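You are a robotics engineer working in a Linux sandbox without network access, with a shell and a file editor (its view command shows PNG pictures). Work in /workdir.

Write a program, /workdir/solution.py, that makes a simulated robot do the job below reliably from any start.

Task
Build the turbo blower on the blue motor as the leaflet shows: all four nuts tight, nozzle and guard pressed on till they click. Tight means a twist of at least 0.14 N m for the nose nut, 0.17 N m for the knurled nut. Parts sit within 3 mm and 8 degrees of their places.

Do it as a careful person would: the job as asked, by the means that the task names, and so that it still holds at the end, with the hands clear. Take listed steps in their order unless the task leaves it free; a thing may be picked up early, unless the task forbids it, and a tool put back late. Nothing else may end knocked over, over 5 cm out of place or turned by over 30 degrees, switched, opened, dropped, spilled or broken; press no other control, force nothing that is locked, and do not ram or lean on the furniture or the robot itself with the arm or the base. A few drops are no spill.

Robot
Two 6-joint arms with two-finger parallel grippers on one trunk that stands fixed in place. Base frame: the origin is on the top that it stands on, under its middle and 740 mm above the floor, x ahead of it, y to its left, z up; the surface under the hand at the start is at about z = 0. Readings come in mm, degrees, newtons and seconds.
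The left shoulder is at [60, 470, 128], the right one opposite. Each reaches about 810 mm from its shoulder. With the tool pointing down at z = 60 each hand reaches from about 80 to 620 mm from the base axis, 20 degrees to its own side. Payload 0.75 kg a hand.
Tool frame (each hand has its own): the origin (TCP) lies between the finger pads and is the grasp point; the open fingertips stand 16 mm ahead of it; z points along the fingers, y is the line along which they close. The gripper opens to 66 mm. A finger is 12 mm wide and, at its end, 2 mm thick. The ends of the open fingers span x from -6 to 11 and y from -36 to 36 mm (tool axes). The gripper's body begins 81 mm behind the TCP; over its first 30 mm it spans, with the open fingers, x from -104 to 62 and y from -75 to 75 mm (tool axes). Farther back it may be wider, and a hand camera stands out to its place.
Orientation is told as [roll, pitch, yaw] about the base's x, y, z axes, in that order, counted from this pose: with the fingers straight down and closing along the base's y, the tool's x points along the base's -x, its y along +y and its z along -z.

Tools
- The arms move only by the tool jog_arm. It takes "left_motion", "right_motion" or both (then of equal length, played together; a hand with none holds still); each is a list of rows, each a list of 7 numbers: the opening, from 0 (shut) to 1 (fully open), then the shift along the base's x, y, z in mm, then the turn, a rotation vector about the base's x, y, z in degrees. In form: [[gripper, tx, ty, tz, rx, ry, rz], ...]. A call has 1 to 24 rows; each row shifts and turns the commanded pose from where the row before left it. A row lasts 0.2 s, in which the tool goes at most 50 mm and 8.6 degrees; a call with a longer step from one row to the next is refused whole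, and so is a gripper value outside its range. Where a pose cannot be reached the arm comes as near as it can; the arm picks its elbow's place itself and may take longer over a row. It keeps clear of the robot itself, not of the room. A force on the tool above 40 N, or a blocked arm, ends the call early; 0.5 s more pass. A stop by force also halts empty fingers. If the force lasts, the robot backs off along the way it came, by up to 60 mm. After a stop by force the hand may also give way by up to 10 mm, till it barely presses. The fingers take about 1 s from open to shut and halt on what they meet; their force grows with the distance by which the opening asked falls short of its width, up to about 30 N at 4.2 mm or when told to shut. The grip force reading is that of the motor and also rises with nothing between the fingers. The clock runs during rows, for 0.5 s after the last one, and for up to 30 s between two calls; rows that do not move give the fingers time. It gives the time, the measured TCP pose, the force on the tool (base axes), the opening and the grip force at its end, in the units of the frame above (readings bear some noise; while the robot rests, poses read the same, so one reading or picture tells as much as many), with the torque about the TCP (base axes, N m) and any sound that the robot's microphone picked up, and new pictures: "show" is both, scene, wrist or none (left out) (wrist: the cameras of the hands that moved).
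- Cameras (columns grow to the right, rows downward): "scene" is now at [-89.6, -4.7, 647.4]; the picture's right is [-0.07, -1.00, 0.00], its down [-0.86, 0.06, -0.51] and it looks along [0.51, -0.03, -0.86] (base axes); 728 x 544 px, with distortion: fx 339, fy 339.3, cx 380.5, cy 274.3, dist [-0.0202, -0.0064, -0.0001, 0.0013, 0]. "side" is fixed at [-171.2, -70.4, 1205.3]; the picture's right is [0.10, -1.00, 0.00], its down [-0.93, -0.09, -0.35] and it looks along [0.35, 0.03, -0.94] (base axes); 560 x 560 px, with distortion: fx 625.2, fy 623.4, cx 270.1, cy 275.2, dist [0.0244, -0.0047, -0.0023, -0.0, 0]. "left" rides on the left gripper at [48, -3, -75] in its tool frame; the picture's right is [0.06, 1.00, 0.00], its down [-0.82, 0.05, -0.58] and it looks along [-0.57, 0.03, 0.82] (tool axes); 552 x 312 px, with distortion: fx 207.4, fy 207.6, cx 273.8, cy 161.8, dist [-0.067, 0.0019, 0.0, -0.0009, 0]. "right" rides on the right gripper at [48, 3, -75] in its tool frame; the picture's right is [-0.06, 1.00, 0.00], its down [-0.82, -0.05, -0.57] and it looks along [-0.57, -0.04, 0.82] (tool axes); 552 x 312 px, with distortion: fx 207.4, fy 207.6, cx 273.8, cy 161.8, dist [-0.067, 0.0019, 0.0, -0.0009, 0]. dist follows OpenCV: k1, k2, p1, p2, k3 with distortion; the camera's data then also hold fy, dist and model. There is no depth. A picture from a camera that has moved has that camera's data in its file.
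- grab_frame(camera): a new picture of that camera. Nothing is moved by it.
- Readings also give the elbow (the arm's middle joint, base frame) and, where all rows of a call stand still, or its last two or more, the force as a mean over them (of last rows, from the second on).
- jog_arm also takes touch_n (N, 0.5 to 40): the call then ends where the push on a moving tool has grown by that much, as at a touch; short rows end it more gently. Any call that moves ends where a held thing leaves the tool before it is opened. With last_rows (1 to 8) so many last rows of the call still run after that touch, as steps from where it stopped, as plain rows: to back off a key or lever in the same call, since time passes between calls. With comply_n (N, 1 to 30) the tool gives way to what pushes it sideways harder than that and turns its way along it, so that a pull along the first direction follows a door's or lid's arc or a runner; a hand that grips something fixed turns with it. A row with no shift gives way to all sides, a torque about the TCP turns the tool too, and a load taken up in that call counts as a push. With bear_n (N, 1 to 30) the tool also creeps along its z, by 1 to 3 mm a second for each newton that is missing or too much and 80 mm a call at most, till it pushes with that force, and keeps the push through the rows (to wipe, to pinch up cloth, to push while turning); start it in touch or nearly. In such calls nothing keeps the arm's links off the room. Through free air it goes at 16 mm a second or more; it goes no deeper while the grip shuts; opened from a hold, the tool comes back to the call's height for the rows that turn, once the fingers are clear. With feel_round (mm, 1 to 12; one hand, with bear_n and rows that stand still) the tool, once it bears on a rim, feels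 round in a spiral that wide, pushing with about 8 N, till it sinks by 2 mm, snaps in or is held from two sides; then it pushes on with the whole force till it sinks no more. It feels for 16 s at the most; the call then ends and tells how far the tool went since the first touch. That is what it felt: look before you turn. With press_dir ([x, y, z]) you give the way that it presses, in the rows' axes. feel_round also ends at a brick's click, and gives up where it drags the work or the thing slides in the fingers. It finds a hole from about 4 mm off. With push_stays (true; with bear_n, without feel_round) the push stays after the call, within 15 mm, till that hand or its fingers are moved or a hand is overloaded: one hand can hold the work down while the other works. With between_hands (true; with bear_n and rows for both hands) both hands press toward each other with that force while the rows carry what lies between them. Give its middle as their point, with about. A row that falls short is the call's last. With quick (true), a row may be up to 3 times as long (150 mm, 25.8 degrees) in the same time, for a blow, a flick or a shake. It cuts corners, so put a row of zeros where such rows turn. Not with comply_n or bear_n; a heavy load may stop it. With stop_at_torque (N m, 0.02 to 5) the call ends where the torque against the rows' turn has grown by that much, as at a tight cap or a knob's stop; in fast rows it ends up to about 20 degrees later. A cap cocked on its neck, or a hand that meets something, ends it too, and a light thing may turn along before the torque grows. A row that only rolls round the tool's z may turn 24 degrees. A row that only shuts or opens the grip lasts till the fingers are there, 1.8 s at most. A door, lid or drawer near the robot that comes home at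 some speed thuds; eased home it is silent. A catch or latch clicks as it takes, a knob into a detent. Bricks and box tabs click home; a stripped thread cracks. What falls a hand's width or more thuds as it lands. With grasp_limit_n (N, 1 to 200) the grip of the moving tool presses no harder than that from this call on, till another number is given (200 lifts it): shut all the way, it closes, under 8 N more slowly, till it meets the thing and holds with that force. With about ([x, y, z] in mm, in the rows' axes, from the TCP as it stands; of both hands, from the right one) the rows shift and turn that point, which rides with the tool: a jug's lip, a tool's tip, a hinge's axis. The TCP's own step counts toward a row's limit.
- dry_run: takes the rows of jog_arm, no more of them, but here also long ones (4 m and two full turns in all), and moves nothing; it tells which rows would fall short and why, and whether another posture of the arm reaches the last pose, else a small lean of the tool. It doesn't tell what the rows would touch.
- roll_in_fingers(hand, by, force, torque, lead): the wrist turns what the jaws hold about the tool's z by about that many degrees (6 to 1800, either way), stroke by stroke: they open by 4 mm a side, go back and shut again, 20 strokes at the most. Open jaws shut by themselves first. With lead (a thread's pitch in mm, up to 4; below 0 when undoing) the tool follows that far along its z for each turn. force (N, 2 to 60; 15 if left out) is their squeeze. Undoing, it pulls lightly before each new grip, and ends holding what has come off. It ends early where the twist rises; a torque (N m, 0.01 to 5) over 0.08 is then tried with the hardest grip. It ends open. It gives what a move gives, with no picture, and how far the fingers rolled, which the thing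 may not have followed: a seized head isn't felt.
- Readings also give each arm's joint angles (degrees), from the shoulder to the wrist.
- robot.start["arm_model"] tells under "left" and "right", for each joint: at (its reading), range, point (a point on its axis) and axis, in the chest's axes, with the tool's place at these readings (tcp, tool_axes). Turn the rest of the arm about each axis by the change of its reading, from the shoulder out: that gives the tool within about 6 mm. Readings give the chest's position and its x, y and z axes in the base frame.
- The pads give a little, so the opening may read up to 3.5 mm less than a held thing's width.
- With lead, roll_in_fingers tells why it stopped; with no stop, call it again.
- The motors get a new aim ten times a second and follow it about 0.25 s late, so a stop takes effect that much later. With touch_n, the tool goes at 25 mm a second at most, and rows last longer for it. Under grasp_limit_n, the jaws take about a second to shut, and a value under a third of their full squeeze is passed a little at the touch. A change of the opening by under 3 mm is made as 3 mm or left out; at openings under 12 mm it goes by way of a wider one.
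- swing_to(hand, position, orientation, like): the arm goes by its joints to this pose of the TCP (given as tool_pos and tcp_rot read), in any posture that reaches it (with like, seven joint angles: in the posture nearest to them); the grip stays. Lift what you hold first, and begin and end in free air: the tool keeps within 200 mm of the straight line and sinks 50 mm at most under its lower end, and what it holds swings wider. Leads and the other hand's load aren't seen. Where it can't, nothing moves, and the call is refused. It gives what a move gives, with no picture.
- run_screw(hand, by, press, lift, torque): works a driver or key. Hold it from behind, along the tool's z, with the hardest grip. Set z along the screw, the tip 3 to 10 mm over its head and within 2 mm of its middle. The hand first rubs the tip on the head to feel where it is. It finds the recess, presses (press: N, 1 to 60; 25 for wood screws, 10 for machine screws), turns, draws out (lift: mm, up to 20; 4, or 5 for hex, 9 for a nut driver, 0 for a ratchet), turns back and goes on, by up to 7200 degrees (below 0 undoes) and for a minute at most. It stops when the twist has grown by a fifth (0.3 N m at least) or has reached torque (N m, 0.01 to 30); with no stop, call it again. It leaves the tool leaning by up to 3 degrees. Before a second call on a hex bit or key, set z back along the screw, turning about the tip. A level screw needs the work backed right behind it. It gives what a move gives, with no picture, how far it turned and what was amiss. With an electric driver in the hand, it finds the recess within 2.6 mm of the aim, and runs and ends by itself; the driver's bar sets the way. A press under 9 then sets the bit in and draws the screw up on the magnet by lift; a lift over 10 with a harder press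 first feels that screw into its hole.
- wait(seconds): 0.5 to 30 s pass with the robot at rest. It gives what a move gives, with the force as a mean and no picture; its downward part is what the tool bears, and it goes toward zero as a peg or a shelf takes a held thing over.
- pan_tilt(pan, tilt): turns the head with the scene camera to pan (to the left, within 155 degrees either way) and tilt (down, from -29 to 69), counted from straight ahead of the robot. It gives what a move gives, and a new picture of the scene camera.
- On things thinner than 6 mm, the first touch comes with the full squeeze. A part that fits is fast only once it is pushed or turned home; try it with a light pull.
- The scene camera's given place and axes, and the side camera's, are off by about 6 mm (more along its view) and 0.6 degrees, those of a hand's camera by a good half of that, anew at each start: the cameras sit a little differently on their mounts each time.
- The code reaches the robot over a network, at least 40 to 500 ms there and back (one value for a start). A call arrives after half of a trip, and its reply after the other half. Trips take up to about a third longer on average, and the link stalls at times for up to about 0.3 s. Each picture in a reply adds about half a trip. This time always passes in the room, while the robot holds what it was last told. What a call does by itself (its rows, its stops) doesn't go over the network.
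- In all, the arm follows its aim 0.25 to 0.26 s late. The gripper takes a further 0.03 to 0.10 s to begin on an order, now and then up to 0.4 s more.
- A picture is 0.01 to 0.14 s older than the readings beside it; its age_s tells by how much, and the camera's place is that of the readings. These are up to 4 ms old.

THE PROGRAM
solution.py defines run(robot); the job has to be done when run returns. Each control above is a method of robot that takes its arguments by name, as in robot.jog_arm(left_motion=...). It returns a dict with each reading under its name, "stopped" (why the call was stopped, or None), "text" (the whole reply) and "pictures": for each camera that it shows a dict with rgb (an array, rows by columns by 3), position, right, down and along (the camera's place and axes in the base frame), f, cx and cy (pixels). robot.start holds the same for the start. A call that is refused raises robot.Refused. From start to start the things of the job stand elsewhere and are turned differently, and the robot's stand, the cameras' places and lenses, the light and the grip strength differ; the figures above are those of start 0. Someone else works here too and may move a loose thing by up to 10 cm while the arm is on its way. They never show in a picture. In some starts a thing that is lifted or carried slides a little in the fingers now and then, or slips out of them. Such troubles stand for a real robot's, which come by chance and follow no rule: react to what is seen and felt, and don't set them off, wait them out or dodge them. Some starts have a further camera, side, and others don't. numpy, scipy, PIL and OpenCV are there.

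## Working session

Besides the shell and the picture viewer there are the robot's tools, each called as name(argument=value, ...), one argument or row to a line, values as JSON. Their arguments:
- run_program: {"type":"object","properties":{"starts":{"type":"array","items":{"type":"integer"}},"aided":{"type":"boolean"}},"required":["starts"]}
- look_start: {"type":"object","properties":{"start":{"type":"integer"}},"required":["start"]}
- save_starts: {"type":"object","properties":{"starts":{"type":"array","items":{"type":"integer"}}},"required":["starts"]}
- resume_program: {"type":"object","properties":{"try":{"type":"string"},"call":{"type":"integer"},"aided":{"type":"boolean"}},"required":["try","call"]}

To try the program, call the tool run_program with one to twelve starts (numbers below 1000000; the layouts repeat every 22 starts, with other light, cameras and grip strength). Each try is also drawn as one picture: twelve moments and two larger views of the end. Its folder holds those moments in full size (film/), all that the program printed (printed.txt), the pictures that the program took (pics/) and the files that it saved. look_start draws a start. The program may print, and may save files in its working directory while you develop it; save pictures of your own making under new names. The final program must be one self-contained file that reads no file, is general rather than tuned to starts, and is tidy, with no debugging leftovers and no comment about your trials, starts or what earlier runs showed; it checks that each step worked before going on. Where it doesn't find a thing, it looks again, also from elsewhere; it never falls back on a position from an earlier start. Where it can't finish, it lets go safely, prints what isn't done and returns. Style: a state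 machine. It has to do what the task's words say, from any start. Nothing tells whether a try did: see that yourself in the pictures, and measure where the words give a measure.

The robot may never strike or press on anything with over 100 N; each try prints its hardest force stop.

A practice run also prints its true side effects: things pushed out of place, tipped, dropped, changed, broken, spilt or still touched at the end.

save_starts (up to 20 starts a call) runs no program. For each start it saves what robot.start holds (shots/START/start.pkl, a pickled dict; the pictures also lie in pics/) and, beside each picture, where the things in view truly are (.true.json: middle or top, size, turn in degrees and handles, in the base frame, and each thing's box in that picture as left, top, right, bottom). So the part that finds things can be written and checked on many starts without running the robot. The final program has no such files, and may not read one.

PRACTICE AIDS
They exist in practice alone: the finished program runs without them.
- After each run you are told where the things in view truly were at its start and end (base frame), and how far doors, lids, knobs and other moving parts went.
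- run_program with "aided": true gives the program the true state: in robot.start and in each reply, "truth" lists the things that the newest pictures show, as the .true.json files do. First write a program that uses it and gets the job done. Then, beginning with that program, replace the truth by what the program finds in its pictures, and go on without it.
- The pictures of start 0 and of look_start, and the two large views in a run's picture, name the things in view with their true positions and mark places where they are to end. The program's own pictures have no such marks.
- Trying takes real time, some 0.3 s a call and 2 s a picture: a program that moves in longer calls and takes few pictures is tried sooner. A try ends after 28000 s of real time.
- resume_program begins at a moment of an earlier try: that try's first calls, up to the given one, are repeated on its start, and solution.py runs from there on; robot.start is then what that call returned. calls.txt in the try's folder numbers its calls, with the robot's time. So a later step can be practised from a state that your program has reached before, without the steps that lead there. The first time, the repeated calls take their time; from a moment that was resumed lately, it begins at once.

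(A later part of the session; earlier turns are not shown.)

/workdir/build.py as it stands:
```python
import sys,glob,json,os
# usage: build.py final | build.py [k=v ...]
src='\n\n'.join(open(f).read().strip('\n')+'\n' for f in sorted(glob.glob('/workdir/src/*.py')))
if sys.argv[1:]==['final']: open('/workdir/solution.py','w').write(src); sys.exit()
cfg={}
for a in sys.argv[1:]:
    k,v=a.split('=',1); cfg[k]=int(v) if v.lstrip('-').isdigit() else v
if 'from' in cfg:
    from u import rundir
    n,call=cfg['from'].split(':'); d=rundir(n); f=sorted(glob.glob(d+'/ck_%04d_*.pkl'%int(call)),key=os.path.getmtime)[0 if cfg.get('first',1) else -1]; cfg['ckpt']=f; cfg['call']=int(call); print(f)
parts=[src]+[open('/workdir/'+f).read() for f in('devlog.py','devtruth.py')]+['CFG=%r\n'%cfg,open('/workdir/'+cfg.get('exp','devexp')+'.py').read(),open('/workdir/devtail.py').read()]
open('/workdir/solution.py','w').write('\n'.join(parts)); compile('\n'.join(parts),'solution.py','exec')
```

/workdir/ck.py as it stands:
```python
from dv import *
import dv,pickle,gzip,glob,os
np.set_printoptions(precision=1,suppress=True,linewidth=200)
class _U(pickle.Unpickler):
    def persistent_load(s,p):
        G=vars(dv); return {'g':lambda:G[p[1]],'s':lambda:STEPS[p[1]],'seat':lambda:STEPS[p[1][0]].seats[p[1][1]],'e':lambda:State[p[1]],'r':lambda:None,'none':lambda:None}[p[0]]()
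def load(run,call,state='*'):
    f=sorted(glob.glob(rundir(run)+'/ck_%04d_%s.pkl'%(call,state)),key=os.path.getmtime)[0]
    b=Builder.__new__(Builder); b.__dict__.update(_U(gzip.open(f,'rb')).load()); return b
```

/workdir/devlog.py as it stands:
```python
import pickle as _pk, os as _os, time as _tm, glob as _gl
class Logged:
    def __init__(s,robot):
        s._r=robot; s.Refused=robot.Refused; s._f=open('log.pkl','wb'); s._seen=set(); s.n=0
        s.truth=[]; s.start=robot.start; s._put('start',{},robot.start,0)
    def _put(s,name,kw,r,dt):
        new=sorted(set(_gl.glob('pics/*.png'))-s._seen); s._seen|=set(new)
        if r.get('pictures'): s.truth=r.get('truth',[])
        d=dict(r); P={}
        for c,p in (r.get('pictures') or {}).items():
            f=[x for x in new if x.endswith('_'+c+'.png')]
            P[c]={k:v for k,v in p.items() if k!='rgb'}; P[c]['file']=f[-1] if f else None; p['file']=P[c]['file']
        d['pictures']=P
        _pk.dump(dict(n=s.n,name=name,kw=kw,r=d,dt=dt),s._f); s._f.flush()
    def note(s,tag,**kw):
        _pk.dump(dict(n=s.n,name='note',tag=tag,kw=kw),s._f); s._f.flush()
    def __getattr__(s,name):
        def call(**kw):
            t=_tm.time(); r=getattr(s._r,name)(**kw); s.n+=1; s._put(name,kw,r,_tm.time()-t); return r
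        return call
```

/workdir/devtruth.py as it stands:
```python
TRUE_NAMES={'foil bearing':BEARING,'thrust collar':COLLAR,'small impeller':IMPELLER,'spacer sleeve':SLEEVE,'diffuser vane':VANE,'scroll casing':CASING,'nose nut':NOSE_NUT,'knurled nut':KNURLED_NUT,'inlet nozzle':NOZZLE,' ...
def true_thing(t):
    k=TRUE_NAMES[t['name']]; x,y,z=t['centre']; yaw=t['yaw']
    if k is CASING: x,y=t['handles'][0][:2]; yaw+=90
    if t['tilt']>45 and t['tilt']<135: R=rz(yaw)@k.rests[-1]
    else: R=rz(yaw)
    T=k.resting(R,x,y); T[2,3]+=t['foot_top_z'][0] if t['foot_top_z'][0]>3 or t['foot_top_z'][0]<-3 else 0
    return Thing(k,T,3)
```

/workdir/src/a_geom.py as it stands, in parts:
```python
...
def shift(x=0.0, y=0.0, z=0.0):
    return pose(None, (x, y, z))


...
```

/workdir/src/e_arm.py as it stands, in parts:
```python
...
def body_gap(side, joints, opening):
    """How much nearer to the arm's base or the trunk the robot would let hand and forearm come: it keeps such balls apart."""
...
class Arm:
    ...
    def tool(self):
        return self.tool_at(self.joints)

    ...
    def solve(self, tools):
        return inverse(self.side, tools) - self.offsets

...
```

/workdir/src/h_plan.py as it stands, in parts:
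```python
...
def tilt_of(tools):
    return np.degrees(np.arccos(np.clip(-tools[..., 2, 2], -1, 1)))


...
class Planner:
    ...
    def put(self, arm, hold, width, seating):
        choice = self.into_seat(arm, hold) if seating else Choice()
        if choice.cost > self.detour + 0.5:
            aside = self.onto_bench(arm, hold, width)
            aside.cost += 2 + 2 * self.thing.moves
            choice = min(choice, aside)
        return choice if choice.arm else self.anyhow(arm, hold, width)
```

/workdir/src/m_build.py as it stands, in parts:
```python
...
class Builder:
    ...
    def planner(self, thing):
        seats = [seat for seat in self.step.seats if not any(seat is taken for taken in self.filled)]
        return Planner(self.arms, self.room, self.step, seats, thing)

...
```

```bash
cd /workdir && python - <<'EOF'
from ck import *
import time
b=load('47_47',620,'CARRY'); t=time.time()
c=b.planner(b.thing).put(b.arm,b.hold,b.width,True)
print(c.cost,c.tool[:3,3],tilt_of(c.tool),body_gap(b.arm.side,b.arm.solve(c.tool),36),body_gap(b.arm.side,b.arm.solve(c.tool@shift(z=-55)),36),time.time()-t)
EOF
python build.py
```

```text
4.079725816835701 [140.3 -51.4  19.1] 40.48493374735215 62.72758217819485 96.51500069454073 0.6740343570709229
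```

run_program(
  starts=[53,54,55,56,57,58,59,60,61,62,63,64],
  aided=true,
)

```text
start 53: the program ran to its end; ended at 1803 s after 781 calls; force stops 0; side effects: none; picture: runs/049_start53/film.png
truly, at the start (base frame, mm): foil bearing middle [213.0, 319.0, 11.0], turned 113.0 degrees; thrust collar middle [113.0, 261.0, 8.0], turned 132.0 degrees; small impeller middle [281.0, 455.0, 23.0], turned -149.0 degrees; spacer sleeve middle [37.0, 272.0, 8.0], turned -107.0 degrees; diffuser vane middle [296.0, 244.0, 12.0], turned -175.0 degrees; diffuser vane middle [471.0, 121.0, 12.0], turned -73.0 degrees; diffuser vane middle [289.0, 287.0, 12.0], turned 128.0 degrees; diffuser vane middle [420.0, 501.0, 12.0], turned -143.0 degrees; diffuser vane middle [278.0, 179.0, 12.0], turned -80.0 degrees; diffuser vane middle [466.0, 294.0, 12.0], turned 158.0 degrees; diffuser vane middle [418.0, 18.0, 12.0], turned 122.0 degrees; scroll casing middle [528.0, -199.0, 35.0], turned 151.0 degrees; nose nut middle [214.0, 115.0, 10.0], turned 157.0 degrees; knurled nut middle [380.0, -225.0, 9.0], turned 178.0 degrees; knurled nut middle [274.0, -330.0, 9.0], turned -141.0 degrees; knurled nut middle [219.0, -6.0, 9.0], turned -87.0 degrees
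truly, at the end (base frame, mm): foil bearing middle [320.0, 50.0, 59.0], turned 106.0 degrees; thrust collar middle [320.0, 50.0, 78.0], turned 102.0 degrees; small impeller middle [320.0, 50.0, 108.0], turned 104.0 degrees; spacer sleeve middle [320.0, 50.0, 138.0], turned -125.0 degrees; diffuser vane middle [280.0, 17.0, 88.0], turned -81.0 degrees; diffuser vane middle [320.0, -2.0, 88.0], turned -30.0 degrees; diffuser vane middle [371.0, 62.0, 88.0], turned 73.0 degrees; diffuser vane middle [297.0, 97.0, 88.0], turned 176.0 degrees; diffuser vane middle [360.0, 17.0, 88.0], turned 21.0 degrees; diffuser vane middle [342.0, 97.0, 88.0], turned 123.0 degrees; diffuser vane middle [269.0, 62.0, 88.0], turned -132.0 degrees; scroll casing middle [317.0, 42.0, 119.0], turned -90.0 degrees; nose nut middle [320.0, 50.0, 158.0], turned 166.0 degrees; knurled nut middle [386.0, 96.0, 131.0], turned 4.0 degrees; knurled nut middle [341.0, -27.0, 131.0], turned -58.0 degrees; knurled nut middle [259.0, 101.0, 131.0], turned -155.0 degrees
end DONE left 0 built 18 calls 781 ['#333 stopped in row 6 (left hand): the held t'] 1

start 54: the program ran to its end; ended at 1817 s after 770 calls; force stops 0; side effects: none; picture: runs/049_start54/film.png
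truly, at the start (base frame, mm): foil bearing middle [239.0, -199.0, 11.0], turned -22.0 degrees; thrust collar middle [243.0, 82.0, 8.0], turned -71.0 degrees; small impeller middle [116.0, 287.0, 23.0], turned 38.0 degrees; spacer sleeve middle [135.0, -121.0, 8.0], turned -172.0 degrees; diffuser vane middle [277.0, 149.0, 12.0], turned 122.0 degrees; diffuser vane middle [181.0, 44.0, 12.0], turned -164.0 degrees; diffuser vane middle [431.0, -85.0, 12.0], turned -80.0 degrees; diffuser vane middle [464.0, 145.0, 12.0], turned -100.0 degrees; diffuser vane middle [311.0, -3.0, 12.0], turned 0.0 degrees; diffuser vane middle [197.0, -53.0, 12.0], turned -101.0 degrees; diffuser vane middle [518.0, -124.0, 12.0], turned -46.0 degrees; scroll casing middle [556.0, -290.0, 35.0], turned 55.0 degrees; nose nut middle [308.0, -235.0, 10.0], turned 144.0 degrees; knurled nut middle [326.0, -440.0, 9.0], turned 27.0 degrees; knurled nut middle [179.0, -195.0, 9.0], turned -22.0 degrees; knurled nut middle [413.0, -500.0, 9.0], turned 57.0 degrees
truly, at the end (base frame, mm): foil bearing middle [320.0, -100.0, 59.0], turned -28.0 degrees; thrust collar middle [320.0, -100.0, 78.0], turned -27.0 degrees; small impeller middle [320.0, -100.0, 108.0], turned -55.0 degrees; spacer sleeve middle [320.0, -100.0, 138.0], turned 110.0 degrees; diffuser vane middle [342.0, -54.0, 88.0], turned 124.0 degrees; diffuser vane middle [298.0, -53.0, 88.0], turned 176.0 degrees; diffuser vane middle [320.0, -152.0, 88.0], turned -31.0 degrees; diffuser vane middle [371.0, -88.0, 88.0], turned 73.0 degrees; diffuser vane middle [269.0, -89.0, 88.0], turned -132.0 degrees; diffuser vane middle [361.0, -132.0, 88.0], turned 21.0 degrees; diffuser vane middle [280.0, -132.0, 88.0],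 turned -81.0 degrees; scroll casing middle [315.0, -108.0, 119.0], turned -90.0 degrees; nose nut middle [320.0, -100.0, 158.0], turned 126.0 degrees; knurled nut middle [386.0, -54.0, 131.0], turned -71.0 degrees; knurled nut middle [341.0, -177.0, 131.0], turned 3.0 degrees; knurled nut middle [259.0, -49.0, 131.0], turned -10.0 degrees
end DONE left 0 built 18 calls 770 ['#41 stopped in row 8 (right hand): the held '] 1

start 55: the program ran to its end; ended at 1928 s after 853 calls; force stops 1, the hardest at 40 N; side effects: none; picture: runs/049_start55/film.png
truly, at the start (base frame, mm): foil bearing middle [250.0, 452.0, 11.0], turned 117.0 degrees; thrust collar middle [98.0, 285.0, 8.0], turned 51.0 degrees; small impeller middle [253.0, 317.0, 23.0], turned -93.0 degrees; spacer sleeve middle [139.0, 19.0, 8.0], turned 136.0 degrees; diffuser vane middle [427.0, 436.0, 12.0], turned -136.0 degrees; diffuser vane middle [278.0, 199.0, 12.0], turned -138.0 degrees; diffuser vane middle [481.0, 490.0, 12.0], turned -94.0 degrees; diffuser vane middle [531.0, 422.0, 12.0], turned -148.0 degrees; diffuser vane middle [146.0, 281.0, 12.0], turned -87.0 degrees; diffuser vane middle [462.0, 67.0, 12.0], turned -14.0 degrees; diffuser vane middle [392.0, 157.0, 12.0], turned -38.0 degrees; scroll casing middle [284.0, -225.0, 35.0], turned -104.0 degrees; nose nut middle [205.0, -370.0, 10.0], turned 51.0 degrees; knurled nut middle [110.0, -260.0, 9.0], turned -23.0 degrees; knurled nut middle [195.0, -78.0, 9.0], turned -133.0 degrees; knurled nut middle [395.0, -91.0, 9.0], turned -109.0 degrees
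truly, at the end (base frame, mm): foil bearing middle [320.0, 50.0, 59.0], turned 116.0 degrees; thrust collar middle [320.0, 50.0, 78.0], turned 20.0 degrees; small impeller middle [320.0, 50.0, 108.0], turned -35.0 degrees; spacer sleeve middle [320.0, 50.0, 138.0], turned -2.0 degrees; diffuser vane middle [361.0, 17.0, 88.0], turned 21.0 degrees; diffuser vane middle [297.0, 97.0, 88.0], turned 176.0 degrees; diffuser vane middle [371.0, 61.0, 88.0], turned 73.0 degrees; diffuser vane middle [320.0, -2.0, 88.0], turned -30.0 degrees; diffuser vane middle [280.0, 18.0, 88.0], turned -81.0 degrees; diffuser vane middle [269.0, 62.0, 88.0], turned -132.0 degrees; scroll casing middle [316.0, 42.0, 119.0], turned -90.0 degrees; nose nut middle [320.0, 50.0, 158.0], turned 14.0 degrees; knurled nut middle [259.0, 101.0, 131.0], turned -122.0 degrees; knurled nut middle [386.0, 96.0, 131.0], turned -157.0 degrees; knurled nut middle [341.0, -27.0, 131.0], turned 6.0 degrees; inlet nozzle middle [320.0, 51.0, 163.0], turned 163.0 degrees
end DONE left 0 built 18 calls 853 [] 0

start 56: the program ran to its end; ended at 1637 s after 725 calls; force stops 0; side effects: none; picture: runs/049_start56/film.png
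truly, at the start (base frame, mm): foil bearing middle [248.0, 153.0, 11.0], turned -88.0 degrees; thrust collar middle [445.0, 67.0, 8.0], turned 86.0 degrees; small impeller middle [279.0, 339.0, 23.0], turned 178.0 degrees; spacer sleeve middle [346.0, -141.0, 8.0], turned -12.0 degrees; diffuser vane middle [417.0, 123.0, 12.0], turned -147.0 degrees; diffuser vane middle [208.0, 202.0, 12.0], turned -10.0 degrees; diffuser vane middle [184.0, 64.0, 12.0], turned -165.0 degrees; diffuser vane middle [175.0, 156.0, 12.0], turned -164.0 degrees; diffuser vane middle [58.0, 257.0, 12.0], turned -130.0 degrees; diffuser vane middle [424.0, 448.0, 12.0], turned -169.0 degrees; diffuser vane middle [313.0, 149.0, 12.0], turned -11.0 degrees; scroll casing middle [504.0, -164.0, 35.0], turned 148.0 degrees; nose nut middle [169.0, -252.0, 10.0], turned 74.0 degrees; knurled nut middle [257.0, -346.0, 9.0], turned -23.0 degrees; knurled nut middle [186.0, -105.0, 9.0], turned 30.0 degrees; knurled nut middle [34.0, -330.0, 9.0], turned 86.0 degrees
truly, at the end (base frame, mm): foil bearing middle [320.0, 0.0, 59.0], turned -149.0 degrees; thrust collar middle [320.0, 0.0, 78.0], turned -178.0 degrees; small impeller middle [320.0, 0.0, 108.0], turned 115.0 degrees; spacer sleeve middle [320.0, 0.0, 138.0], turned -99.0 degrees; diffuser vane middle [298.0, 47.0, 88.0], turned 176.0 degrees; diffuser vane middle [279.0, -33.0, 88.0], turned -82.0 degrees; diffuser vane middle [361.0, -33.0, 88.0], turned 22.0 degrees; diffuser vane middle [371.0, 11.0, 88.0], turned 73.0 degrees; diffuser vane middle [320.0, -52.0, 88.0], turned -30.0 degrees; diffuser vane middle [269.0, 11.0, 88.0], turned -133.0 degrees; scroll casing middle [315.0, -8.0, 119.0], turned -90.0 degrees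; nose nut middle [320.0, 0.0, 158.0], turned 12.0 degrees; knurled nut middle [259.0, 52.0, 131.0], turned -13.0 degrees; knurled nut middle [341.0, -77.0, 131.0], turned 26.0 degrees; knurled nut middle [386.0, 46.0, 131.0], turned 108.0 degrees; inlet nozzle middle [319.0, 1.0, 163.0], turned -4.0 degrees
end DONE left 0 built 18 calls 725 [] 0

start 57: the program ran to its end; ended at 1715 s after 792 calls; force stops 0; side effects: none; picture: runs/049_start57/film.png
truly, at the start (base frame, mm): foil bearing middle [238.0, 196.0, 11.0], turned 54.0 degrees; thrust collar middle [449.0, 396.0, 8.0], turned 69.0 degrees; small impeller middle [286.0, 430.0, 23.0], turned -91.0 degrees; spacer sleeve middle [181.0, -18.0, 8.0], turned -155.0 degrees; diffuser vane middle [339.0, 171.0, 12.0], turned 41.0 degrees; diffuser vane middle [187.0, 314.0, 12.0], turned -30.0 degrees; diffuser vane middle [185.0, 30.0, 12.0], turned 14.0 degrees; diffuser vane middle [266.0, 154.0, 12.0], turned 169.0 degrees; diffuser vane middle [271.0, 310.0, 12.0], turned 3.0 degrees; diffuser vane middle [286.0, 242.0, 12.0], turned 81.0 degrees; diffuser vane middle [312.0, -148.0, 12.0], turned -13.0 degrees; scroll casing middle [312.0, -303.0, 35.0], turned -117.0 degrees; nose nut middle [107.0, 103.0, 10.0], turned -159.0 degrees; knurled nut middle [430.0, -75.0, 9.0], turned 120.0 degrees; knurled nut middle [190.0, -93.0, 9.0], turned 171.0 degrees; knurled nut middle [104.0, -350.0, 9.0], turned 112.0 degrees
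truly, at the end (base frame, mm): foil bearing middle [320.0, 0.0, 59.0], turned -8.0 degrees; thrust collar middle [320.0, 0.0, 78.0], turned 3.0 degrees; small impeller middle [320.0, 0.0, 108.0], turned 127.0 degrees; spacer sleeve middle [320.0, 0.0, 138.0], turned 123.0 degrees; diffuser vane middle [269.0, 12.0, 88.0], turned -133.0 degrees; diffuser vane middle [371.0, 11.0, 88.0], turned 73.0 degrees; diffuser vane middle [360.0, -33.0, 88.0], turned 20.0 degrees; diffuser vane middle [298.0, 46.0, 88.0], turned 176.0 degrees; diffuser vane middle [343.0, 47.0, 88.0], turned 124.0 degrees; diffuser vane middle [280.0, -33.0, 88.0], turned -81.0 degrees; diffuser vane middle [320.0, -52.0, 88.0], turned -30.0 degrees; scroll casing middle [316.0, -8.0, 119.0], turned -90.0 degrees; nose nut middle [320.0, 0.0, 158.0], turned -166.0 degrees; knurled nut middle [259.0, 51.0, 131.0], turned 127.0 degrees; knurled nut middle [341.0, -77.0, 131.0], turned 74.0 degrees; knurled nut middle [386.0, 46.0, 131.0], turned -141.0 degrees
end DONE left 0 built 18 calls 792 ['#272 stopped in row 8 (left hand): the held t', '#738 the nozzle does not go in'] 2

start 58: the program ran to its end; ended at 1695 s after 698 calls; force stops 0; side effects: none; picture: runs/049_start58/film.png
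truly, at the start (base frame, mm): foil bearing middle [196.0, -134.0, 11.0], turned -57.0 degrees; thrust collar middle [246.0, 257.0, 8.0], turned -86.0 degrees; small impeller middle [200.0, 356.0, 23.0], turned -50.0 degrees; spacer sleeve middle [329.0, 271.0, 8.0], turned -130.0 degrees; diffuser vane middle [314.0, 332.0, 12.0], turned -44.0 degrees; diffuser vane middle [472.0, 398.0, 12.0], turned -18.0 degrees; diffuser vane middle [282.0, 147.0, 12.0], turned 142.0 degrees; diffuser vane middle [173.0, 103.0, 12.0], turned -73.0 degrees; diffuser vane middle [472.0, 248.0, 12.0], turned -162.0 degrees; diffuser vane middle [448.0, 86.0, 12.0], turned -136.0 degrees; diffuser vane middle [157.0, 6.0, 12.0], turned -131.0 degrees; scroll casing middle [515.0, -154.0, 35.0], turned 54.0 degrees; nose nut middle [216.0, 15.0, 10.0], turned 113.0 degrees; knurled nut middle [499.0, -454.0, 9.0], turned -157.0 degrees; knurled nut middle [358.0, -159.0, 9.0], turned -173.0 degrees; knurled nut middle [108.0, -353.0, 9.0], turned -19.0 degrees
truly, at the end (base frame, mm): foil bearing middle [320.0, 50.0, 59.0], turned -43.0 degrees; thrust collar middle [320.0, 50.0, 78.0], turned -4.0 degrees; small impeller middle [320.0, 50.0, 108.0], turned 68.0 degrees; diffuser vane middle [361.0, 18.0, 88.0], turned 21.0 degrees; diffuser vane middle [343.0, 97.0, 88.0], turned 124.0 degrees; diffuser vane middle [269.0, 61.0, 88.0], turned -133.0 degrees; diffuser vane middle [280.0, 18.0, 88.0], turned -81.0 degrees; diffuser vane middle [320.0, -2.0, 88.0], turned -30.0 degrees; diffuser vane middle [297.0, 97.0, 88.0], turned 176.0 degrees; scroll casing middle [316.0, 42.0, 119.0], turned -90.0 degrees; nose nut middle [320.0, 50.0, 158.0], turned 95.0 degrees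; knurled nut middle [341.0, -27.0, 131.0], turned -93.0 degrees; knurled nut middle [259.0, 101.0, 131.0], turned 135.0 degrees; knurled nut middle [386.0, 96.0, 131.0], turned 136.0 degrees; inlet nozzle middle [321.0, 51.0, 163.0], turned -114.0 degrees; inlet guard middle [321.0, 51.0, 185.0], turned -166.0 degrees
end DONE left 0 built 18 calls 698 [] 0

start 59: the program ran to its end; ended at 1602 s after 684 calls; force stops 0; side effects: none; picture: runs/049_start59/film.png
truly, at the start (base frame, mm): foil bearing middle [467.0, 166.0, 11.0], turned -52.0 degrees; thrust collar middle [202.0, -158.0, 8.0], turned -59.0 degrees; small impeller middle [445.0, 15.0, 23.0], turned -125.0 degrees; spacer sleeve middle [156.0, 52.0, 8.0], turned 72.0 degrees; diffuser vane middle [253.0, 158.0, 12.0], turned 107.0 degrees; diffuser vane middle [319.0, 195.0, 12.0], turned -103.0 degrees; diffuser vane middle [434.0, 107.0, 12.0], turned 64.0 degrees; diffuser vane middle [461.0, 371.0, 12.0], turned 78.0 degrees; diffuser vane middle [197.0, 279.0, 12.0], turned 166.0 degrees; diffuser vane middle [227.0, 23.0, 12.0], turned 81.0 degrees; diffuser vane middle [185.0, 232.0, 12.0], turned -125.0 degrees; scroll casing middle [474.0, -209.0, 35.0], turned 173.0 degrees; nose nut middle [85.0, -160.0, 10.0], turned 74.0 degrees; knurled nut middle [480.0, -358.0, 9.0], turned 163.0 degrees; knurled nut middle [256.0, -352.0, 9.0], turned -48.0 degrees; knurled nut middle [463.0, -480.0, 9.0], turned -165.0 degrees
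truly, at the end (base frame, mm): foil bearing middle [320.0, -50.0, 59.0], turned -112.0 degrees; thrust collar middle [320.0, -50.0, 78.0], turned 31.0 degrees; small impeller middle [320.0, -50.0, 108.0], turned -81.0 degrees; spacer sleeve middle [320.0, -50.0, 138.0], turned 174.0 degrees; diffuser vane middle [361.0, -82.0, 88.0], turned 22.0 degrees; diffuser vane middle [297.0, -3.0, 88.0], turned 176.0 degrees; diffuser vane middle [342.0, -3.0, 88.0], turned 124.0 degrees; diffuser vane middle [270.0, -38.0, 88.0], turned -133.0 degrees; diffuser vane middle [371.0, -38.0, 88.0], turned 73.0 degrees; diffuser vane middle [320.0, -102.0, 88.0], turned -30.0 degrees; diffuser vane middle [279.0, -83.0, 88.0], turned -82.0 degrees; scroll casing middle [317.0, -58.0, 119.0], turned -90.0 degrees; nose nut middle [320.0, -50.0, 158.0], turned -119.0 degrees; knurled nut middle [386.0, -4.0, 131.0], turned 51.0 degrees; knurled nut middle [341.0, -127.0, 131.0], turned 82.0 degrees; knurled nut middle [259.0, 2.0, 131.0], turned 157.0 degrees
end DONE left 0 built 18 calls 684 [] 0

start 60: the program ran to its end; ended at 1805 s after 745 calls; force stops 0; side effects: none; picture: runs/049_start60/film.png
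truly, at the start (base frame, mm): foil bearing middle [169.0, 313.0, 11.0], turned 171.0 degrees; thrust collar middle [435.0, -48.0, 8.0], turned 89.0 degrees; small impeller middle [305.0, 441.0, 23.0], turned -16.0 degrees; spacer sleeve middle [227.0, 211.0, 8.0], turned 177.0 degrees; diffuser vane middle [484.0, 127.0, 12.0], turned 86.0 degrees; diffuser vane middle [207.0, 77.0, 12.0], turned -124.0 degrees; diffuser vane middle [419.0, 234.0, 12.0], turned -65.0 degrees; diffuser vane middle [298.0, 62.0, 12.0], turned -70.0 degrees; diffuser vane middle [477.0, 418.0, 12.0], turned 37.0 degrees; diffuser vane middle [330.0, 59.0, 12.0], turned 95.0 degrees; diffuser vane middle [286.0, 256.0, 12.0], turned -156.0 degrees; scroll casing middle [392.0, -327.0, 35.0], turned -165.0 degrees; nose nut middle [377.0, -174.0, 10.0], turned -18.0 degrees; knurled nut middle [148.0, -71.0, 9.0], turned -154.0 degrees; knurled nut middle [216.0, -112.0, 9.0], turned -158.0 degrees; knurled nut middle [142.0, -255.0, 9.0], turned 95.0 degrees
truly, at the end (base frame, mm): foil bearing middle [320.0, -50.0, 59.0], turned -25.0 degrees; thrust collar middle [320.0, -50.0, 78.0], turned 104.0 degrees; small impeller middle [320.0, -50.0, 108.0], turned -3.0 degrees; spacer sleeve middle [320.0, -50.0, 138.0], turned 113.0 degrees; diffuser vane middle [360.0, -83.0, 88.0], turned 21.0 degrees; diffuser vane middle [269.0, -38.0, 88.0], turned -133.0 degrees; diffuser vane middle [320.0, -102.0, 88.0], turned -31.0 degrees; diffuser vane middle [279.0, -83.0, 88.0], turned -81.0 degrees; diffuser vane middle [343.0, -3.0, 88.0], turned 124.0 degrees; diffuser vane middle [371.0, -39.0, 88.0], turned 73.0 degrees; diffuser vane middle [297.0, -3.0, 88.0], turned 176.0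 degrees; scroll casing middle [316.0, -59.0, 119.0], turned -90.0 degrees; nose nut middle [320.0, -50.0, 158.0], turned -92.0 degrees; knurled nut middle [259.0, 1.0, 131.0], turned 107.0 degrees; knurled nut middle [386.0, -4.0, 131.0], turned -166.0 degrees; knurled nut middle [341.0, -127.0, 131.0], turned -178.0 degrees
end DONE left 0 built 18 calls 745 [] 0

start 61: the program ran to its end; ended at 1788 s after 723 calls; force stops 0; side effects: none; picture: runs/049_start61/film.png
truly, at the start (base frame, mm): foil bearing middle [189.0, 333.0, 11.0], turned 126.0 degrees; thrust collar middle [361.0, 53.0, 8.0], turned 72.0 degrees; small impeller middle [393.0, 383.0, 23.0], turned 17.0 degrees; spacer sleeve middle [374.0, -14.0, 8.0], turned 153.0 degrees; diffuser vane middle [129.0, 250.0, 12.0], turned -73.0 degrees; diffuser vane middle [256.0, 150.0, 12.0], turned 163.0 degrees; diffuser vane middle [219.0, 46.0, 12.0], turned 16.0 degrees; diffuser vane middle [172.0, 139.0, 12.0], turned -6.0 degrees; diffuser vane middle [157.0, -75.0, 12.0], turned 133.0 degrees; diffuser vane middle [100.0, -80.0, 12.0], turned 63.0 degrees; diffuser vane middle [101.0, -143.0, 12.0], turned 86.0 degrees; scroll casing middle [406.0, -222.0, 35.0], turned 11.0 degrees; nose nut middle [251.0, 90.0, 10.0], turned -74.0 degrees; knurled nut middle [188.0, -509.0, 9.0], turned -61.0 degrees; knurled nut middle [253.0, -255.0, 9.0], turned 69.0 degrees; knurled nut middle [428.0, -445.0, 9.0], turned -55.0 degrees
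truly, at the end (base frame, mm): foil bearing middle [270.0, -50.0, 59.0], turned -24.0 degrees; thrust collar middle [270.0, -50.0, 78.0], turned 162.0 degrees; small impeller middle [270.0, -50.0, 108.0], turned -118.0 degrees; diffuser vane middle [247.0, -3.0, 88.0], turned 176.0 degrees; diffuser vane middle [220.0, -38.0, 88.0], turned -133.0 degrees; diffuser vane middle [270.0, -102.0, 88.0], turned -31.0 degrees; diffuser vane middle [292.0, -3.0, 88.0], turned 124.0 degrees; diffuser vane middle [230.0, -82.0, 88.0], turned -81.0 degrees; diffuser vane middle [311.0, -82.0, 88.0], turned 21.0 degrees; diffuser vane middle [321.0, -38.0, 88.0], turned 73.0 degrees; scroll casing middle [266.0, -58.0, 119.0], turned -90.0 degrees; nose nut middle [270.0, -50.0, 158.0], turned -138.0 degrees; knurled nut middle [336.0, -4.0, 131.0], turned 157.0 degrees; knurled nut middle [291.0, -127.0, 131.0], turned -180.0 degrees; knurled nut middle [209.0, 1.0, 131.0], turned -107.0 degrees; inlet nozzle middle [270.0, -49.0, 163.0], turned 135.0 degrees
end DONE left 0 built 18 calls 723 [] 0

start 62: the program ran to its end; ended at 1930 s after 903 calls; force stops 0; side effects: none; picture: runs/049_start62/film.png
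truly, at the start (base frame, mm): foil bearing middle [449.0, 351.0, 11.0], turned -141.0 degrees; thrust collar middle [216.0, 280.0, 8.0], turned -5.0 degrees; small impeller middle [330.0, 562.0, 23.0], turned 160.0 degrees; spacer sleeve middle [240.0, -68.0, 8.0], turned -81.0 degrees; diffuser vane middle [407.0, 162.0, 12.0], turned -33.0 degrees; diffuser vane middle [161.0, 389.0, 12.0], turned 114.0 degrees; diffuser vane middle [349.0, 160.0, 12.0], turned -78.0 degrees; diffuser vane middle [485.0, -20.0, 12.0], turned -155.0 degrees; diffuser vane middle [197.0, 165.0, 12.0], turned 24.0 degrees; diffuser vane middle [276.0, 277.0, 12.0], turned -99.0 degrees; diffuser vane middle [491.0, -68.0, 12.0], turned 127.0 degrees; scroll casing middle [359.0, -226.0, 35.0], turned -10.0 degrees; nose nut middle [215.0, 79.0, 10.0], turned -157.0 degrees; knurled nut middle [122.0, -213.0, 9.0], turned -144.0 degrees; knurled nut middle [166.0, -348.0, 9.0], turned -50.0 degrees; knurled nut middle [396.0, -349.0, 9.0], turned 111.0 degrees
truly, at the end (base frame, mm): foil bearing middle [320.0, 50.0, 59.0], turned -142.0 degrees; thrust collar middle [320.0, 50.0, 78.0], turned 53.0 degrees; small impeller middle [320.0, 50.0, 108.0], turned -141.0 degrees; spacer sleeve middle [320.0, 50.0, 138.0], turned 156.0 degrees; diffuser vane middle [343.0, 97.0, 88.0], turned 124.0 degrees; diffuser vane middle [270.0, 61.0, 88.0], turned -133.0 degrees; diffuser vane middle [280.0, 18.0, 88.0], turned -81.0 degrees; diffuser vane middle [371.0, 61.0, 88.0], turned 73.0 degrees; diffuser vane middle [298.0, 97.0, 88.0], turned 176.0 degrees; diffuser vane middle [360.0, 17.0, 88.0], turned 21.0 degrees; scroll casing middle [317.0, 42.0, 119.0], turned -90.0 degrees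; nose nut middle [320.0, 50.0, 158.0], turned -151.0 degrees; knurled nut middle [341.0, -27.0, 131.0], turned -31.0 degrees; knurled nut middle [259.0, 101.0, 131.0], turned 87.0 degrees; knurled nut middle [386.0, 96.0, 131.0], turned 131.0 degrees; inlet nozzle middle [321.0, 50.0, 163.0], turned -130.0 degrees
end DONE left 0 built 18 calls 903 ['#644 stopped in row 7 (left hand): the held t'] 1

start 63: the program ran to its end; ended at 1719 s after 726 calls; force stops 0; side effects: none; picture: runs/049_start63/film.png
truly, at the start (base frame, mm): foil bearing middle [270.0, -109.0, 11.0], turned -30.0 degrees; thrust collar middle [131.0, 98.0, 8.0], turned -109.0 degrees; small impeller middle [301.0, 239.0, 23.0], turned 171.0 degrees; spacer sleeve middle [458.0, 363.0, 8.0], turned -12.0 degrees; diffuser vane middle [285.0, 424.0, 12.0], turned -168.0 degrees; diffuser vane middle [233.0, 335.0, 12.0], turned -108.0 degrees; diffuser vane middle [190.0, 390.0, 12.0], turned 87.0 degrees; diffuser vane middle [220.0, 258.0, 12.0], turned 150.0 degrees; diffuser vane middle [222.0, 175.0, 12.0], turned -13.0 degrees; diffuser vane middle [317.0, 526.0, 12.0], turned -84.0 degrees; scroll casing middle [414.0, -241.0, 35.0], turned 13.0 degrees; nose nut middle [225.0, -249.0, 10.0], turned -161.0 degrees; knurled nut middle [472.0, -90.0, 9.0], turned 138.0 degrees; knurled nut middle [80.0, -41.0, 9.0], turned 117.0 degrees; knurled nut middle [325.0, -88.0, 9.0], turned -139.0 degrees; inlet nozzle middle [112.0, -335.0, 18.0], turned 93.0 degrees
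truly, at the end (base frame, mm): foil bearing middle [320.0, 50.0, 59.0], turned -18.0 degrees; thrust collar middle [320.0, 50.0, 78.0], turned 178.0 degrees; small impeller middle [320.0, 50.0, 108.0], turned -161.0 degrees; spacer sleeve middle [320.0, 50.0, 138.0], turned -135.0 degrees; diffuser vane middle [269.0, 61.0, 88.0], turned -133.0 degrees; diffuser vane middle [360.0, 18.0, 88.0], turned 22.0 degrees; diffuser vane middle [280.0, 18.0, 88.0], turned -81.0 degrees; diffuser vane middle [297.0, 97.0, 88.0], turned 176.0 degrees; scroll casing middle [315.0, 42.0, 119.0], turned -90.0 degrees; nose nut middle [320.0, 50.0, 158.0], turned -95.0 degrees; knurled nut middle [385.0, 96.0, 131.0], turned -17.0 degrees; knurled nut middle [259.0, 102.0, 131.0], turned 127.0 degrees; knurled nut middle [341.0, -27.0, 131.0], turned 36.0 degrees; inlet nozzle middle [319.0, 51.0, 163.0], turned 112.0 degrees; inlet guard middle [319.0, 51.0, 185.0], turned -12.0 degrees; leaflet middle [614.0, 252.0, 133.0], turned -92.0 degrees
end DONE left 0 built 18 calls 726 ['#662 the nozzle is no longer there'] 1

start 64: the program ran to its end; ended at 1587 s after 700 calls; force stops 1, the hardest at 40 N; side effects: none; picture: runs/049_start64/film.png
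truly, at the start (base frame, mm): foil bearing middle [293.0, 297.0, 11.0], turned 2.0 degrees; thrust collar middle [505.0, 7.0, 8.0], turned -158.0 degrees; small impeller middle [258.0, 491.0, 23.0], turned 10.0 degrees; spacer sleeve middle [329.0, 384.0, 8.0], turned -83.0 degrees; diffuser vane middle [59.0, 135.0, 12.0], turned -124.0 degrees; diffuser vane middle [484.0, 314.0, 12.0], turned 8.0 degrees; diffuser vane middle [317.0, 246.0, 12.0], turned -57.0 degrees; diffuser vane middle [218.0, 222.0, 12.0], turned -115.0 degrees; diffuser vane middle [135.0, 302.0, 12.0], turned -27.0 degrees; diffuser vane middle [331.0, 503.0, 12.0], turned -18.0 degrees; diffuser vane middle [466.0, 106.0, 12.0], turned -87.0 degrees; scroll casing middle [446.0, -124.0, 35.0], turned -173.0 degrees; nose nut middle [138.0, -155.0, 10.0], turned -44.0 degrees; knurled nut middle [224.0, -87.0, 9.0], turned 141.0 degrees; knurled nut middle [213.0, -141.0, 9.0], turned 70.0 degrees; knurled nut middle [151.0, 108.0, 9.0], turned 155.0 degrees
truly, at the end (base frame, mm): foil bearing middle [320.0, 50.0, 59.0], turned 1.0 degrees; thrust collar middle [320.0, 50.0, 78.0], turned -69.0 degrees; small impeller middle [320.0, 50.0, 108.0], turned -126.0 degrees; spacer sleeve middle [320.0, 50.0, 138.0], turned 172.0 degrees; diffuser vane middle [342.0, 97.0, 88.0], turned 124.0 degrees; diffuser vane middle [279.0, 18.0, 88.0], turned -81.0 degrees; diffuser vane middle [360.0, 18.0, 88.0], turned 22.0 degrees; diffuser vane middle [269.0, 61.0, 88.0], turned -132.0 degrees; diffuser vane middle [320.0, -2.0, 88.0], turned -30.0 degrees; scroll casing middle [316.0, 42.0, 119.0], turned -90.0 degrees; nose nut middle [320.0, 50.0, 158.0], turned -116.0 degrees; knurled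 nut middle [341.0, -27.0, 131.0], turned 134.0 degrees; knurled nut middle [385.0, 96.0, 131.0], turned -105.0 degrees; knurled nut middle [259.0, 102.0, 131.0], turned 59.0 degrees; inlet nozzle middle [321.0, 51.0, 163.0], turned -44.0 degrees; inlet guard middle [321.0, 51.0, 185.0], turned -124.0 degrees
end DONE left 0 built 18 calls 700 [] 0
```

```bash
cd /workdir; for d in runs/049_start*; do echo "$d snaps $(grep -c snap $d/trace.txt) other: $(grep -oE 'thud|crack|click' $d/trace.txt | sort | uniq -c | tr '\n' ' ')"; done; cat ts.py; python ts.py 49 | cut -c1-170 | tail -52
```

```text
runs/049_start53 snaps 2 other: 
runs/049_start54 snaps 2 other: 
runs/049_start55 snaps 2 other: 
runs/049_start56 snaps 2 other: 
runs/049_start57 snaps 2 other: 
runs/049_start58 snaps 2 other: 
runs/049_start59 snaps 2 other: 
runs/049_start60 snaps 2 other: 
runs/049_start61 snaps 2 other: 
runs/049_start62 snaps 2 other:       1 thud 
runs/049_start63 snaps 2 other: 
runs/049_start64 snaps 2 other: 
import sys,re,glob
import numpy as np
for d in sorted(glob.glob('runs/%03d_start*'%int(sys.argv[1]))):
    L=open(d+'/trace.txt').read().split('\n')
    for i,l in enumerate(L):
        if re.match(r'#\d+ TIGHTEN',l):
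            j=i+1
            while not L[j].startswith(('#','!!')): j+=1
            out=[]; last=None
            for x in L[i+1:j]:
                m=re.search(r' w ([\d.]+) gf (\d+).*tips \[([^\]]*)\] tw (\S+) rolled (\S+)',x)
                if not m: continue
                w,gf,t,tw,r=m.groups(); t=np.array(t.split(),float); r=int(r)
                if last is not None and r>last+3: out.append('%d:%s%s%s'%(r-last,tw.replace('0.','.'),'T' if 'torque grew' in x else 'L' if 'left the' in x else 'F' if 'stopped' in x else '','(%.0f,%.0f w%s)'%(t[0],t[1],w) if np.hypot(*t[:2])>2.5 else ''))
                last=r
            k=j
            while k<len(L) and not re.search('on_motor|^!!',L[k]): k+=1
            print(d[-2:],l.split()[0],l.split()[2],L[i+1].split()[1],'calls',j-i,' '.join(out),'->',re.sub(' +',' ',L[k][L[k].find('share'):])[:150] if 'on_motor' in L[k] else L[k][:60])
53 #402 nose l calls 48 320:.01 320:.04 320:.07 319:.07 320:.06 320:.05 241:-.17T 12:.26 12:.26 12:.23 12:.34(2,-2 w18.6) 12:.28 12:.26 12:.26 12:.18 -> share 0.90 n 46 s
53 #488 knurled r calls 44 320:.07 319:.06 320:.04 320:.06 320:.04 320:.06 239:-.23T 12:.34 12:.26 12:.34(2,2 w22.9) 12:.39 12:.36(4,2 w22.3) -> share 0.88 n 72 seen 1.00
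53 #560 knurled l calls 48 319:.05 320:.09 320:.09 320:.05 320:.05 320:.07 258:-.07T 12:.25 12:.39(-3,-0 w22.6) 12:.27(-5,1 w22.3) 12:.24 12:.39 12:.22 12:.36 -> share 0.
53 #640 knurled l calls 50 320:.08 320:.09 320:.12 320:.07 320:.06 320:.08 257:-.14T(-0,3 w22.6) 12:.34 12:.25 12:.45 12:.25 12:.34 12:.22 12:.38 12:.18 -> share 0.62 n 5
54 #458 nose r calls 49 320:.07 320:.07 320:.09 320:.06 320:.05 320:.06 230:-.18T 12:.19 12:.26 12:.25 12:.13 12:.24 12:.18 12:.20 12:.25 -> share 0.82 n 42 seen 1.00 [ 0
54 #542 knurled r calls 51 320:.08 320:.08 320:.10 320:.06 320:.06 320:.02 256:-.13T 12:.35 12:.18 12:.33 12:.28(3,4 w22.4) 12:.27 12:.21 12:.32(1,3 w22.8) 12:.32(3,4 w22
54 #607 knurled r calls 46 320:.06 319:.08 320:.04 320:.07 320:.02 320:.10 249:-.21T 12:.28 12:.30 12:.20(-4,-0 w22.6) 12:.24 12:.17(-3,-0 w22.6) 12:.32(-6,0 w22.4) -> sh
54 #668 knurled r calls 47 320:.08 320:.08 320:.08 320:.06 319:.08 320:.03 249:-.15T 12:.26 12:.22 12:.29(-3,-1 w22.8) 12:.22 12:.35(-2,-1 w22.8) 12:.30(-5,-1 w22.4) -> s
55 #440 nose l calls 53 320:.06 320:.06 320:.10 320:.06 320:.00 320:.05 216:-.16T 12:.22 12:.17 12:.23 12:.14(-4,-1 w18.5) 12:.13 12:.20 12:.19 12:.34 -> share 0.82 n 42 
55 #537 knurled r calls 64 320:.05 320:.04 320:.05 320:.08 320:.04 320:.05 136:-.06F(1,-2 w22.7) 151:-.23T 12:.41 12:.32(-0,4 w22.4) 12:.28 12:.21 12:.29 12:.18 -> share 
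55 #618 knurled l calls 65 320:.07 320:.09 319:.08 320:.07 320:.10 319:.06 288:-.05T 12:.23 12:.28 12:.21 12:.34 12:.22(2,3 w22.7) 12:.13(5,3 w22.4) 12:.26 12:.23 12:.26 
55 #718 knurled l calls 49 320:.04 320:.05 320:.06 320:.09 320:.05 320:.03 274:-.18T 12:.15 12:.27 12:.20 12:.38 12:.18 12:.30 12:.17 12:.33 -> share 0.85 n 70 seen 1.00 
56 #351 nose r calls 50 319:.04 320:.06 319:.05 320:.03 320:.06 320:.07 239:-.15T 12:.26 12:.14 12:.25 12:.22 12:.17 12:.29 12:.32(-2,-2 w19.0) -> share 0.76 n 39 seen 1.
56 #437 knurled r calls 58 319:.06 320:.06 320:.07 320:.07 320:.10 320:.05 265:-.21T 12:.35 12:.23(-0,4 w22.0) 12:.42 12:.28(-1,4 w22.4) -> share 0.76 n 62 seen 1.00 [ 0.
56 #510 knurled r calls 59 320:.12 320:.13 320:.10 321:.14 320:.10 320:.16 270:-.27T(-0,2 w22.8) 12:.25 12:.19 12:.25 12:.22 12:.31 12:.21(0,4 w22.4) -> share 0.80 n 64 s
56 #603 knurled l calls 63 319:.04 320:.01 320:.03 320:.03 320:.05 321:.00 286:-.05T 12:.23 12:.30 12:.21 12:.37 12:.18(4,-1 w23.2) 12:.22(4,-1 w23.2) 12:.25 12:.31 12:.2
57 #358 nose l calls 52 320:.04 320:.04 320:.04 320:.04 320:.09 320:.10 188:-.16T 12:.23 12:.25 12:.16 12:.24 12:.23 12:.29 12:.12 12:.18 -> share 0.92 n 47 seen 1.00 [ 0
57 #453 knurled r calls 56 320:.06 320:.05 320:.03 320:.05 320:.05 320:.08 259:-.26T 12:.30 12:.31(-4,-2 w22.2) 12:.25(-2,-1 w22.8) 12:.24(-5,-2 w22.5) 12:.26 12:.20 12:.
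57 #525 knurled r calls 64 320:.12 320:.12 320:.16 320:.12 320:.12 320:.13 320:.13 250:-.13T 12:.20 12:.26 12:.09 12:.26 12:.31 12:.10 12:.28 12:.16 -> share 0.89 n 70 se
57 #619 knurled l calls 93 319:.04(4,-1 w22.5) 320:.10 320:.13 320:.07 319:.10 320:.07 320:.07 263:.09T(9,2 w20.8) 12:.18 12:.38(3,0 w22.8) 12:.25(5,-1 w22.5) 12:.02(3,-1
58 #297 nose l calls 56 320:.05 320:.04 320:.04 320:.02 320:.11 320:-.02 227:-.16T 12:.23 12:.20 12:.27 12:.22 12:.27(-1,2 w18.5) 12:.14(-2,4 w18.5) -> share 0.86 n 44 se
58 #408 knurled r calls 58 320:.09 320:.07 320:.05 320:.06 320:.06 320:.02 277:-.23T 12:.14 12:.29 12:.23 12:.39 12:.16 12:.32 12:.20 12:.36 -> share 0.83 n 68 seen 1.00 
58 #494 knurled l calls 48 320:.04 320:.09 320:.07 320:.05 320:.07 320:.05 266:-.28T 12:.31 12:.24(3,3 w22.4) 12:.32 12:.16(3,3 w22.4) -> share 0.78 n 63 seen 1.00 [-0.1 
58 #574 knurled l calls 55 320:.07 320:.00 320:.07 320:.04 320:-.01 320:.08 255:-.18T 12:.27 12:.23 12:.33(-3,-2 w22.7) 12:.33(-6,-1 w22.4) 12:.23 12:.36 12:.22 12:.31 ->
59 #359 nose r calls 55 320:.09 320:.07 320:.04 320:.03 320:.07 320:.06 247:-.14T 12:.18 12:.25 12:.26 12:.15 12:.15 12:.22 12:.16 12:.20 -> share 0.96 n 50 seen 1.00 [-0
59 #446 knurled r calls 51 320:.10 320:.05 320:.02 320:.08 320:.01 320:.08 269:-.12T 12:.27 12:.20 12:.32(2,-2 w22.5) 12:.25(3,-4 w22.5) 12:.17 12:.29 12:.26 12:.24 -> sh
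59 #512 knurled r calls 45 320:.10 320:.09 320:.06 320:.08 320:.05 320:.06 254:-.24T 12:.28 12:.30 12:.33(-4,2 w22.8) 12:.19 12:.36(-3,1 w22.5) 12:.26(-4,3 w22.3) -> shar
59 #575 knurled r calls 55 320:.06 320:.02 320:.01 320:.05(-3,0 w23.9) 320:.06 320:.02 284:-.22T(-3,-1 w23.5) 12:.30 12:.25 12:.20 12:.16 12:.26 12:.26 12:.41(-4,-1 w23.7
60 #397 nose r calls 46 320:.05 320:.03 320:.05 320:.08 320:.07 320:.03 256:-.19T 12:.19 12:.25 12:.17 12:.31 12:.15 12:.22 12:.15 12:.27 -> share 0.86 n 44 seen 1.00 [ 0
60 #477 knurled r calls 49 320:.06 320:.06 320:.04 320:.06 320:.04 320:.08 270:-.19T 12:.27 12:.22 12:.32 12:.04 12:.29 12:.20 12:.31 12:.17 -> share 0.90 n 73 seen 1.00 
60 #543 knurled l calls 62 319:.08 320:.05 319:.05 320:.08 319:.07 320:.10 271:-.05T 12:.27 12:.20 12:.29 12:.31(4,4 w22.4) 12:.28 12:.23 12:.31 12:.13 -> share 0.87 n 71
60 #635 knurled r calls 58 320:.05 320:.05 320:.02 320:.07 320:.02 320:.02 262:-.03T 12:.24 12:.27 12:.11 12:.26 12:.17 12:.35(-2,3 w23.6) 12:.26(-2,5 w23.2) -> share 0.6
61 #382 nose r calls 60 320:.16 320:.04 320:.05 320:.09 320:.06 320:.04 254:-.18T 12:.16 12:.14 12:.14 12:.18 12:.13 12:.24 12:.15 12:.25 12:.17 12:.13 12:.14 12:.22 -> s
61 #473 knurled r calls 49 320:.06 320:.07 320:.08 320:.11 320:.04 320:.05 261:-.23T 12:.25 12:.28 12:.17(-3,1 w22.7) 12:.40(-5,2 w22.2) 12:.26 12:.24 12:.34(-3,0 w22.7) 
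61 #535 knurled r calls 49 319:.08 319:.06 320:.11 320:.12 320:.09 320:.06 276:-.22T 12:.13 12:.26 12:.24 12:.34(2,-2 w22.7) 12:.14 12:.25 12:.23 12:.32(2,-2 w22.7) -> sh
61 #612 knurled r calls 55 320:-.00 320:.02 320:.03 320:.08 320:.06 321:.05 303:-.21T 12:.18 12:.38 12:.27(-4,0 w22.4) 12:.18 12:.31 12:.25(-4,0 w22.7) -> share 0.88 n 72
62 #367 nose l calls 47 320:.06 320:.03 320:.00 320:.05 320:.04 319:.04 243:-.16T 12:.23 12:.21 12:.27 12:.33 12:.25 12:.20 12:.30(2,-2 w18.7) -> share 0.87 n 45 seen 1.0
62 #456 knurled r calls 56 320:.06 320:.05 320:.09 320:.06 320:.05 320:.01 262:-.31T 12:.30 12:.39 12:.20(4,-2 w22.5) 12:.29 12:.35 12:.18(3,-2 w22.5) -> share 0.76 n 62 
62 #542 knurled l calls 67 320:.05 320:.04 320:.04 320:.07 320:.07 319:.08(2,-2 w22.5) 261:-.29T 12:.33 12:.32 12:.36(3,-1 w22.7) 12:.40(4,-3 w22.3) 12:.35 12:.26 12:.42(
62 #757 knurled l calls 54 320:.04 320:.06 320:.09 320:.08 320:.01 320:.04 258:-.16T 12:.30 12:.31 12:.22 12:.31 12:.24 12:.29 12:.23 12:.30 -> share 0.77 n 63 seen 1.00 
63 #343 nose l calls 53 320:.04 320:.04 320:.03 320:.08 320:.02 320:.08 242:-.20T 12:.18 12:.17 12:.29(1,-2 w18.7) 12:.18(0,-4 w18.5) 12:.19 12:.25 12:.10 12:.20 -> share
63 #445 knurled r calls 47 320:.08 320:.09 320:.08 320:.03 320:.07 320:.01 287:-.25T 12:.26 12:.20 12:.26 12:.36 12:.30(0,-3 w22.8) 12:.33(-0,-5 w22.3) -> share 0.77 n 63
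63 #509 knurled l calls 49 319:.15 320:.17 320:.13 320:.15 320:.12 320:.13 261:-.11T(3,1 w23.5) 12:.18 12:.29 12:.22(4,-2 w22.3) 12:.19 12:.32 -> share 0.82 n 68 seen 1.0
63 #591 knurled l calls 50 320:.02 320:.03 320:.02 320:.05 320:.09 320:.08 275:-.22T 12:.17 12:.26 12:.24 12:.38(-2,2 w22.8) 12:.16 12:.25 12:.21 12:.36(-2,2 w22.8) -> sh
64 #309 nose l calls 50 320:.08 320:.07 320:.02 320:.07 320:.04 320:.05 228:-.19T(3,-1 w18.4) 12:.27 12:.28 12:.22 12:.18 12:.18 12:.21 12:.17 12:.23 -> share 0.84 n 43 s
64 #391 knurled l calls 52 320:.02 320:.06 320:.06 320:.08 320:.08 320:.05 278:-.29T 12:.12 12:.28 12:.22 12:.40(2,3 w22.4) 12:.20 12:.26 12:.18 12:.42(2,3 w22.4) -> shar
64 #460 knurled r calls 65 320:.08 320:.08(0,3 w22.4) 320:.04(0,3 w22.4) 320:.10(0,3 w22.4) 320:.08 320:.08 280:-.25T(-1,3 w22.8) 12:.14 12:.32 12:.20 12:.32 12:.14 12:.3
64 #557 knurled l calls 49 320:.09 320:.09 320:.09 320:.11 320:.06 320:.02 272:-.32T 12:.17 12:.25 12:.30 12:.39(-4,2 w22.8) 12:.18 12:.31 12:.29 12:.36(-3,2 w22.8) -> sh
```

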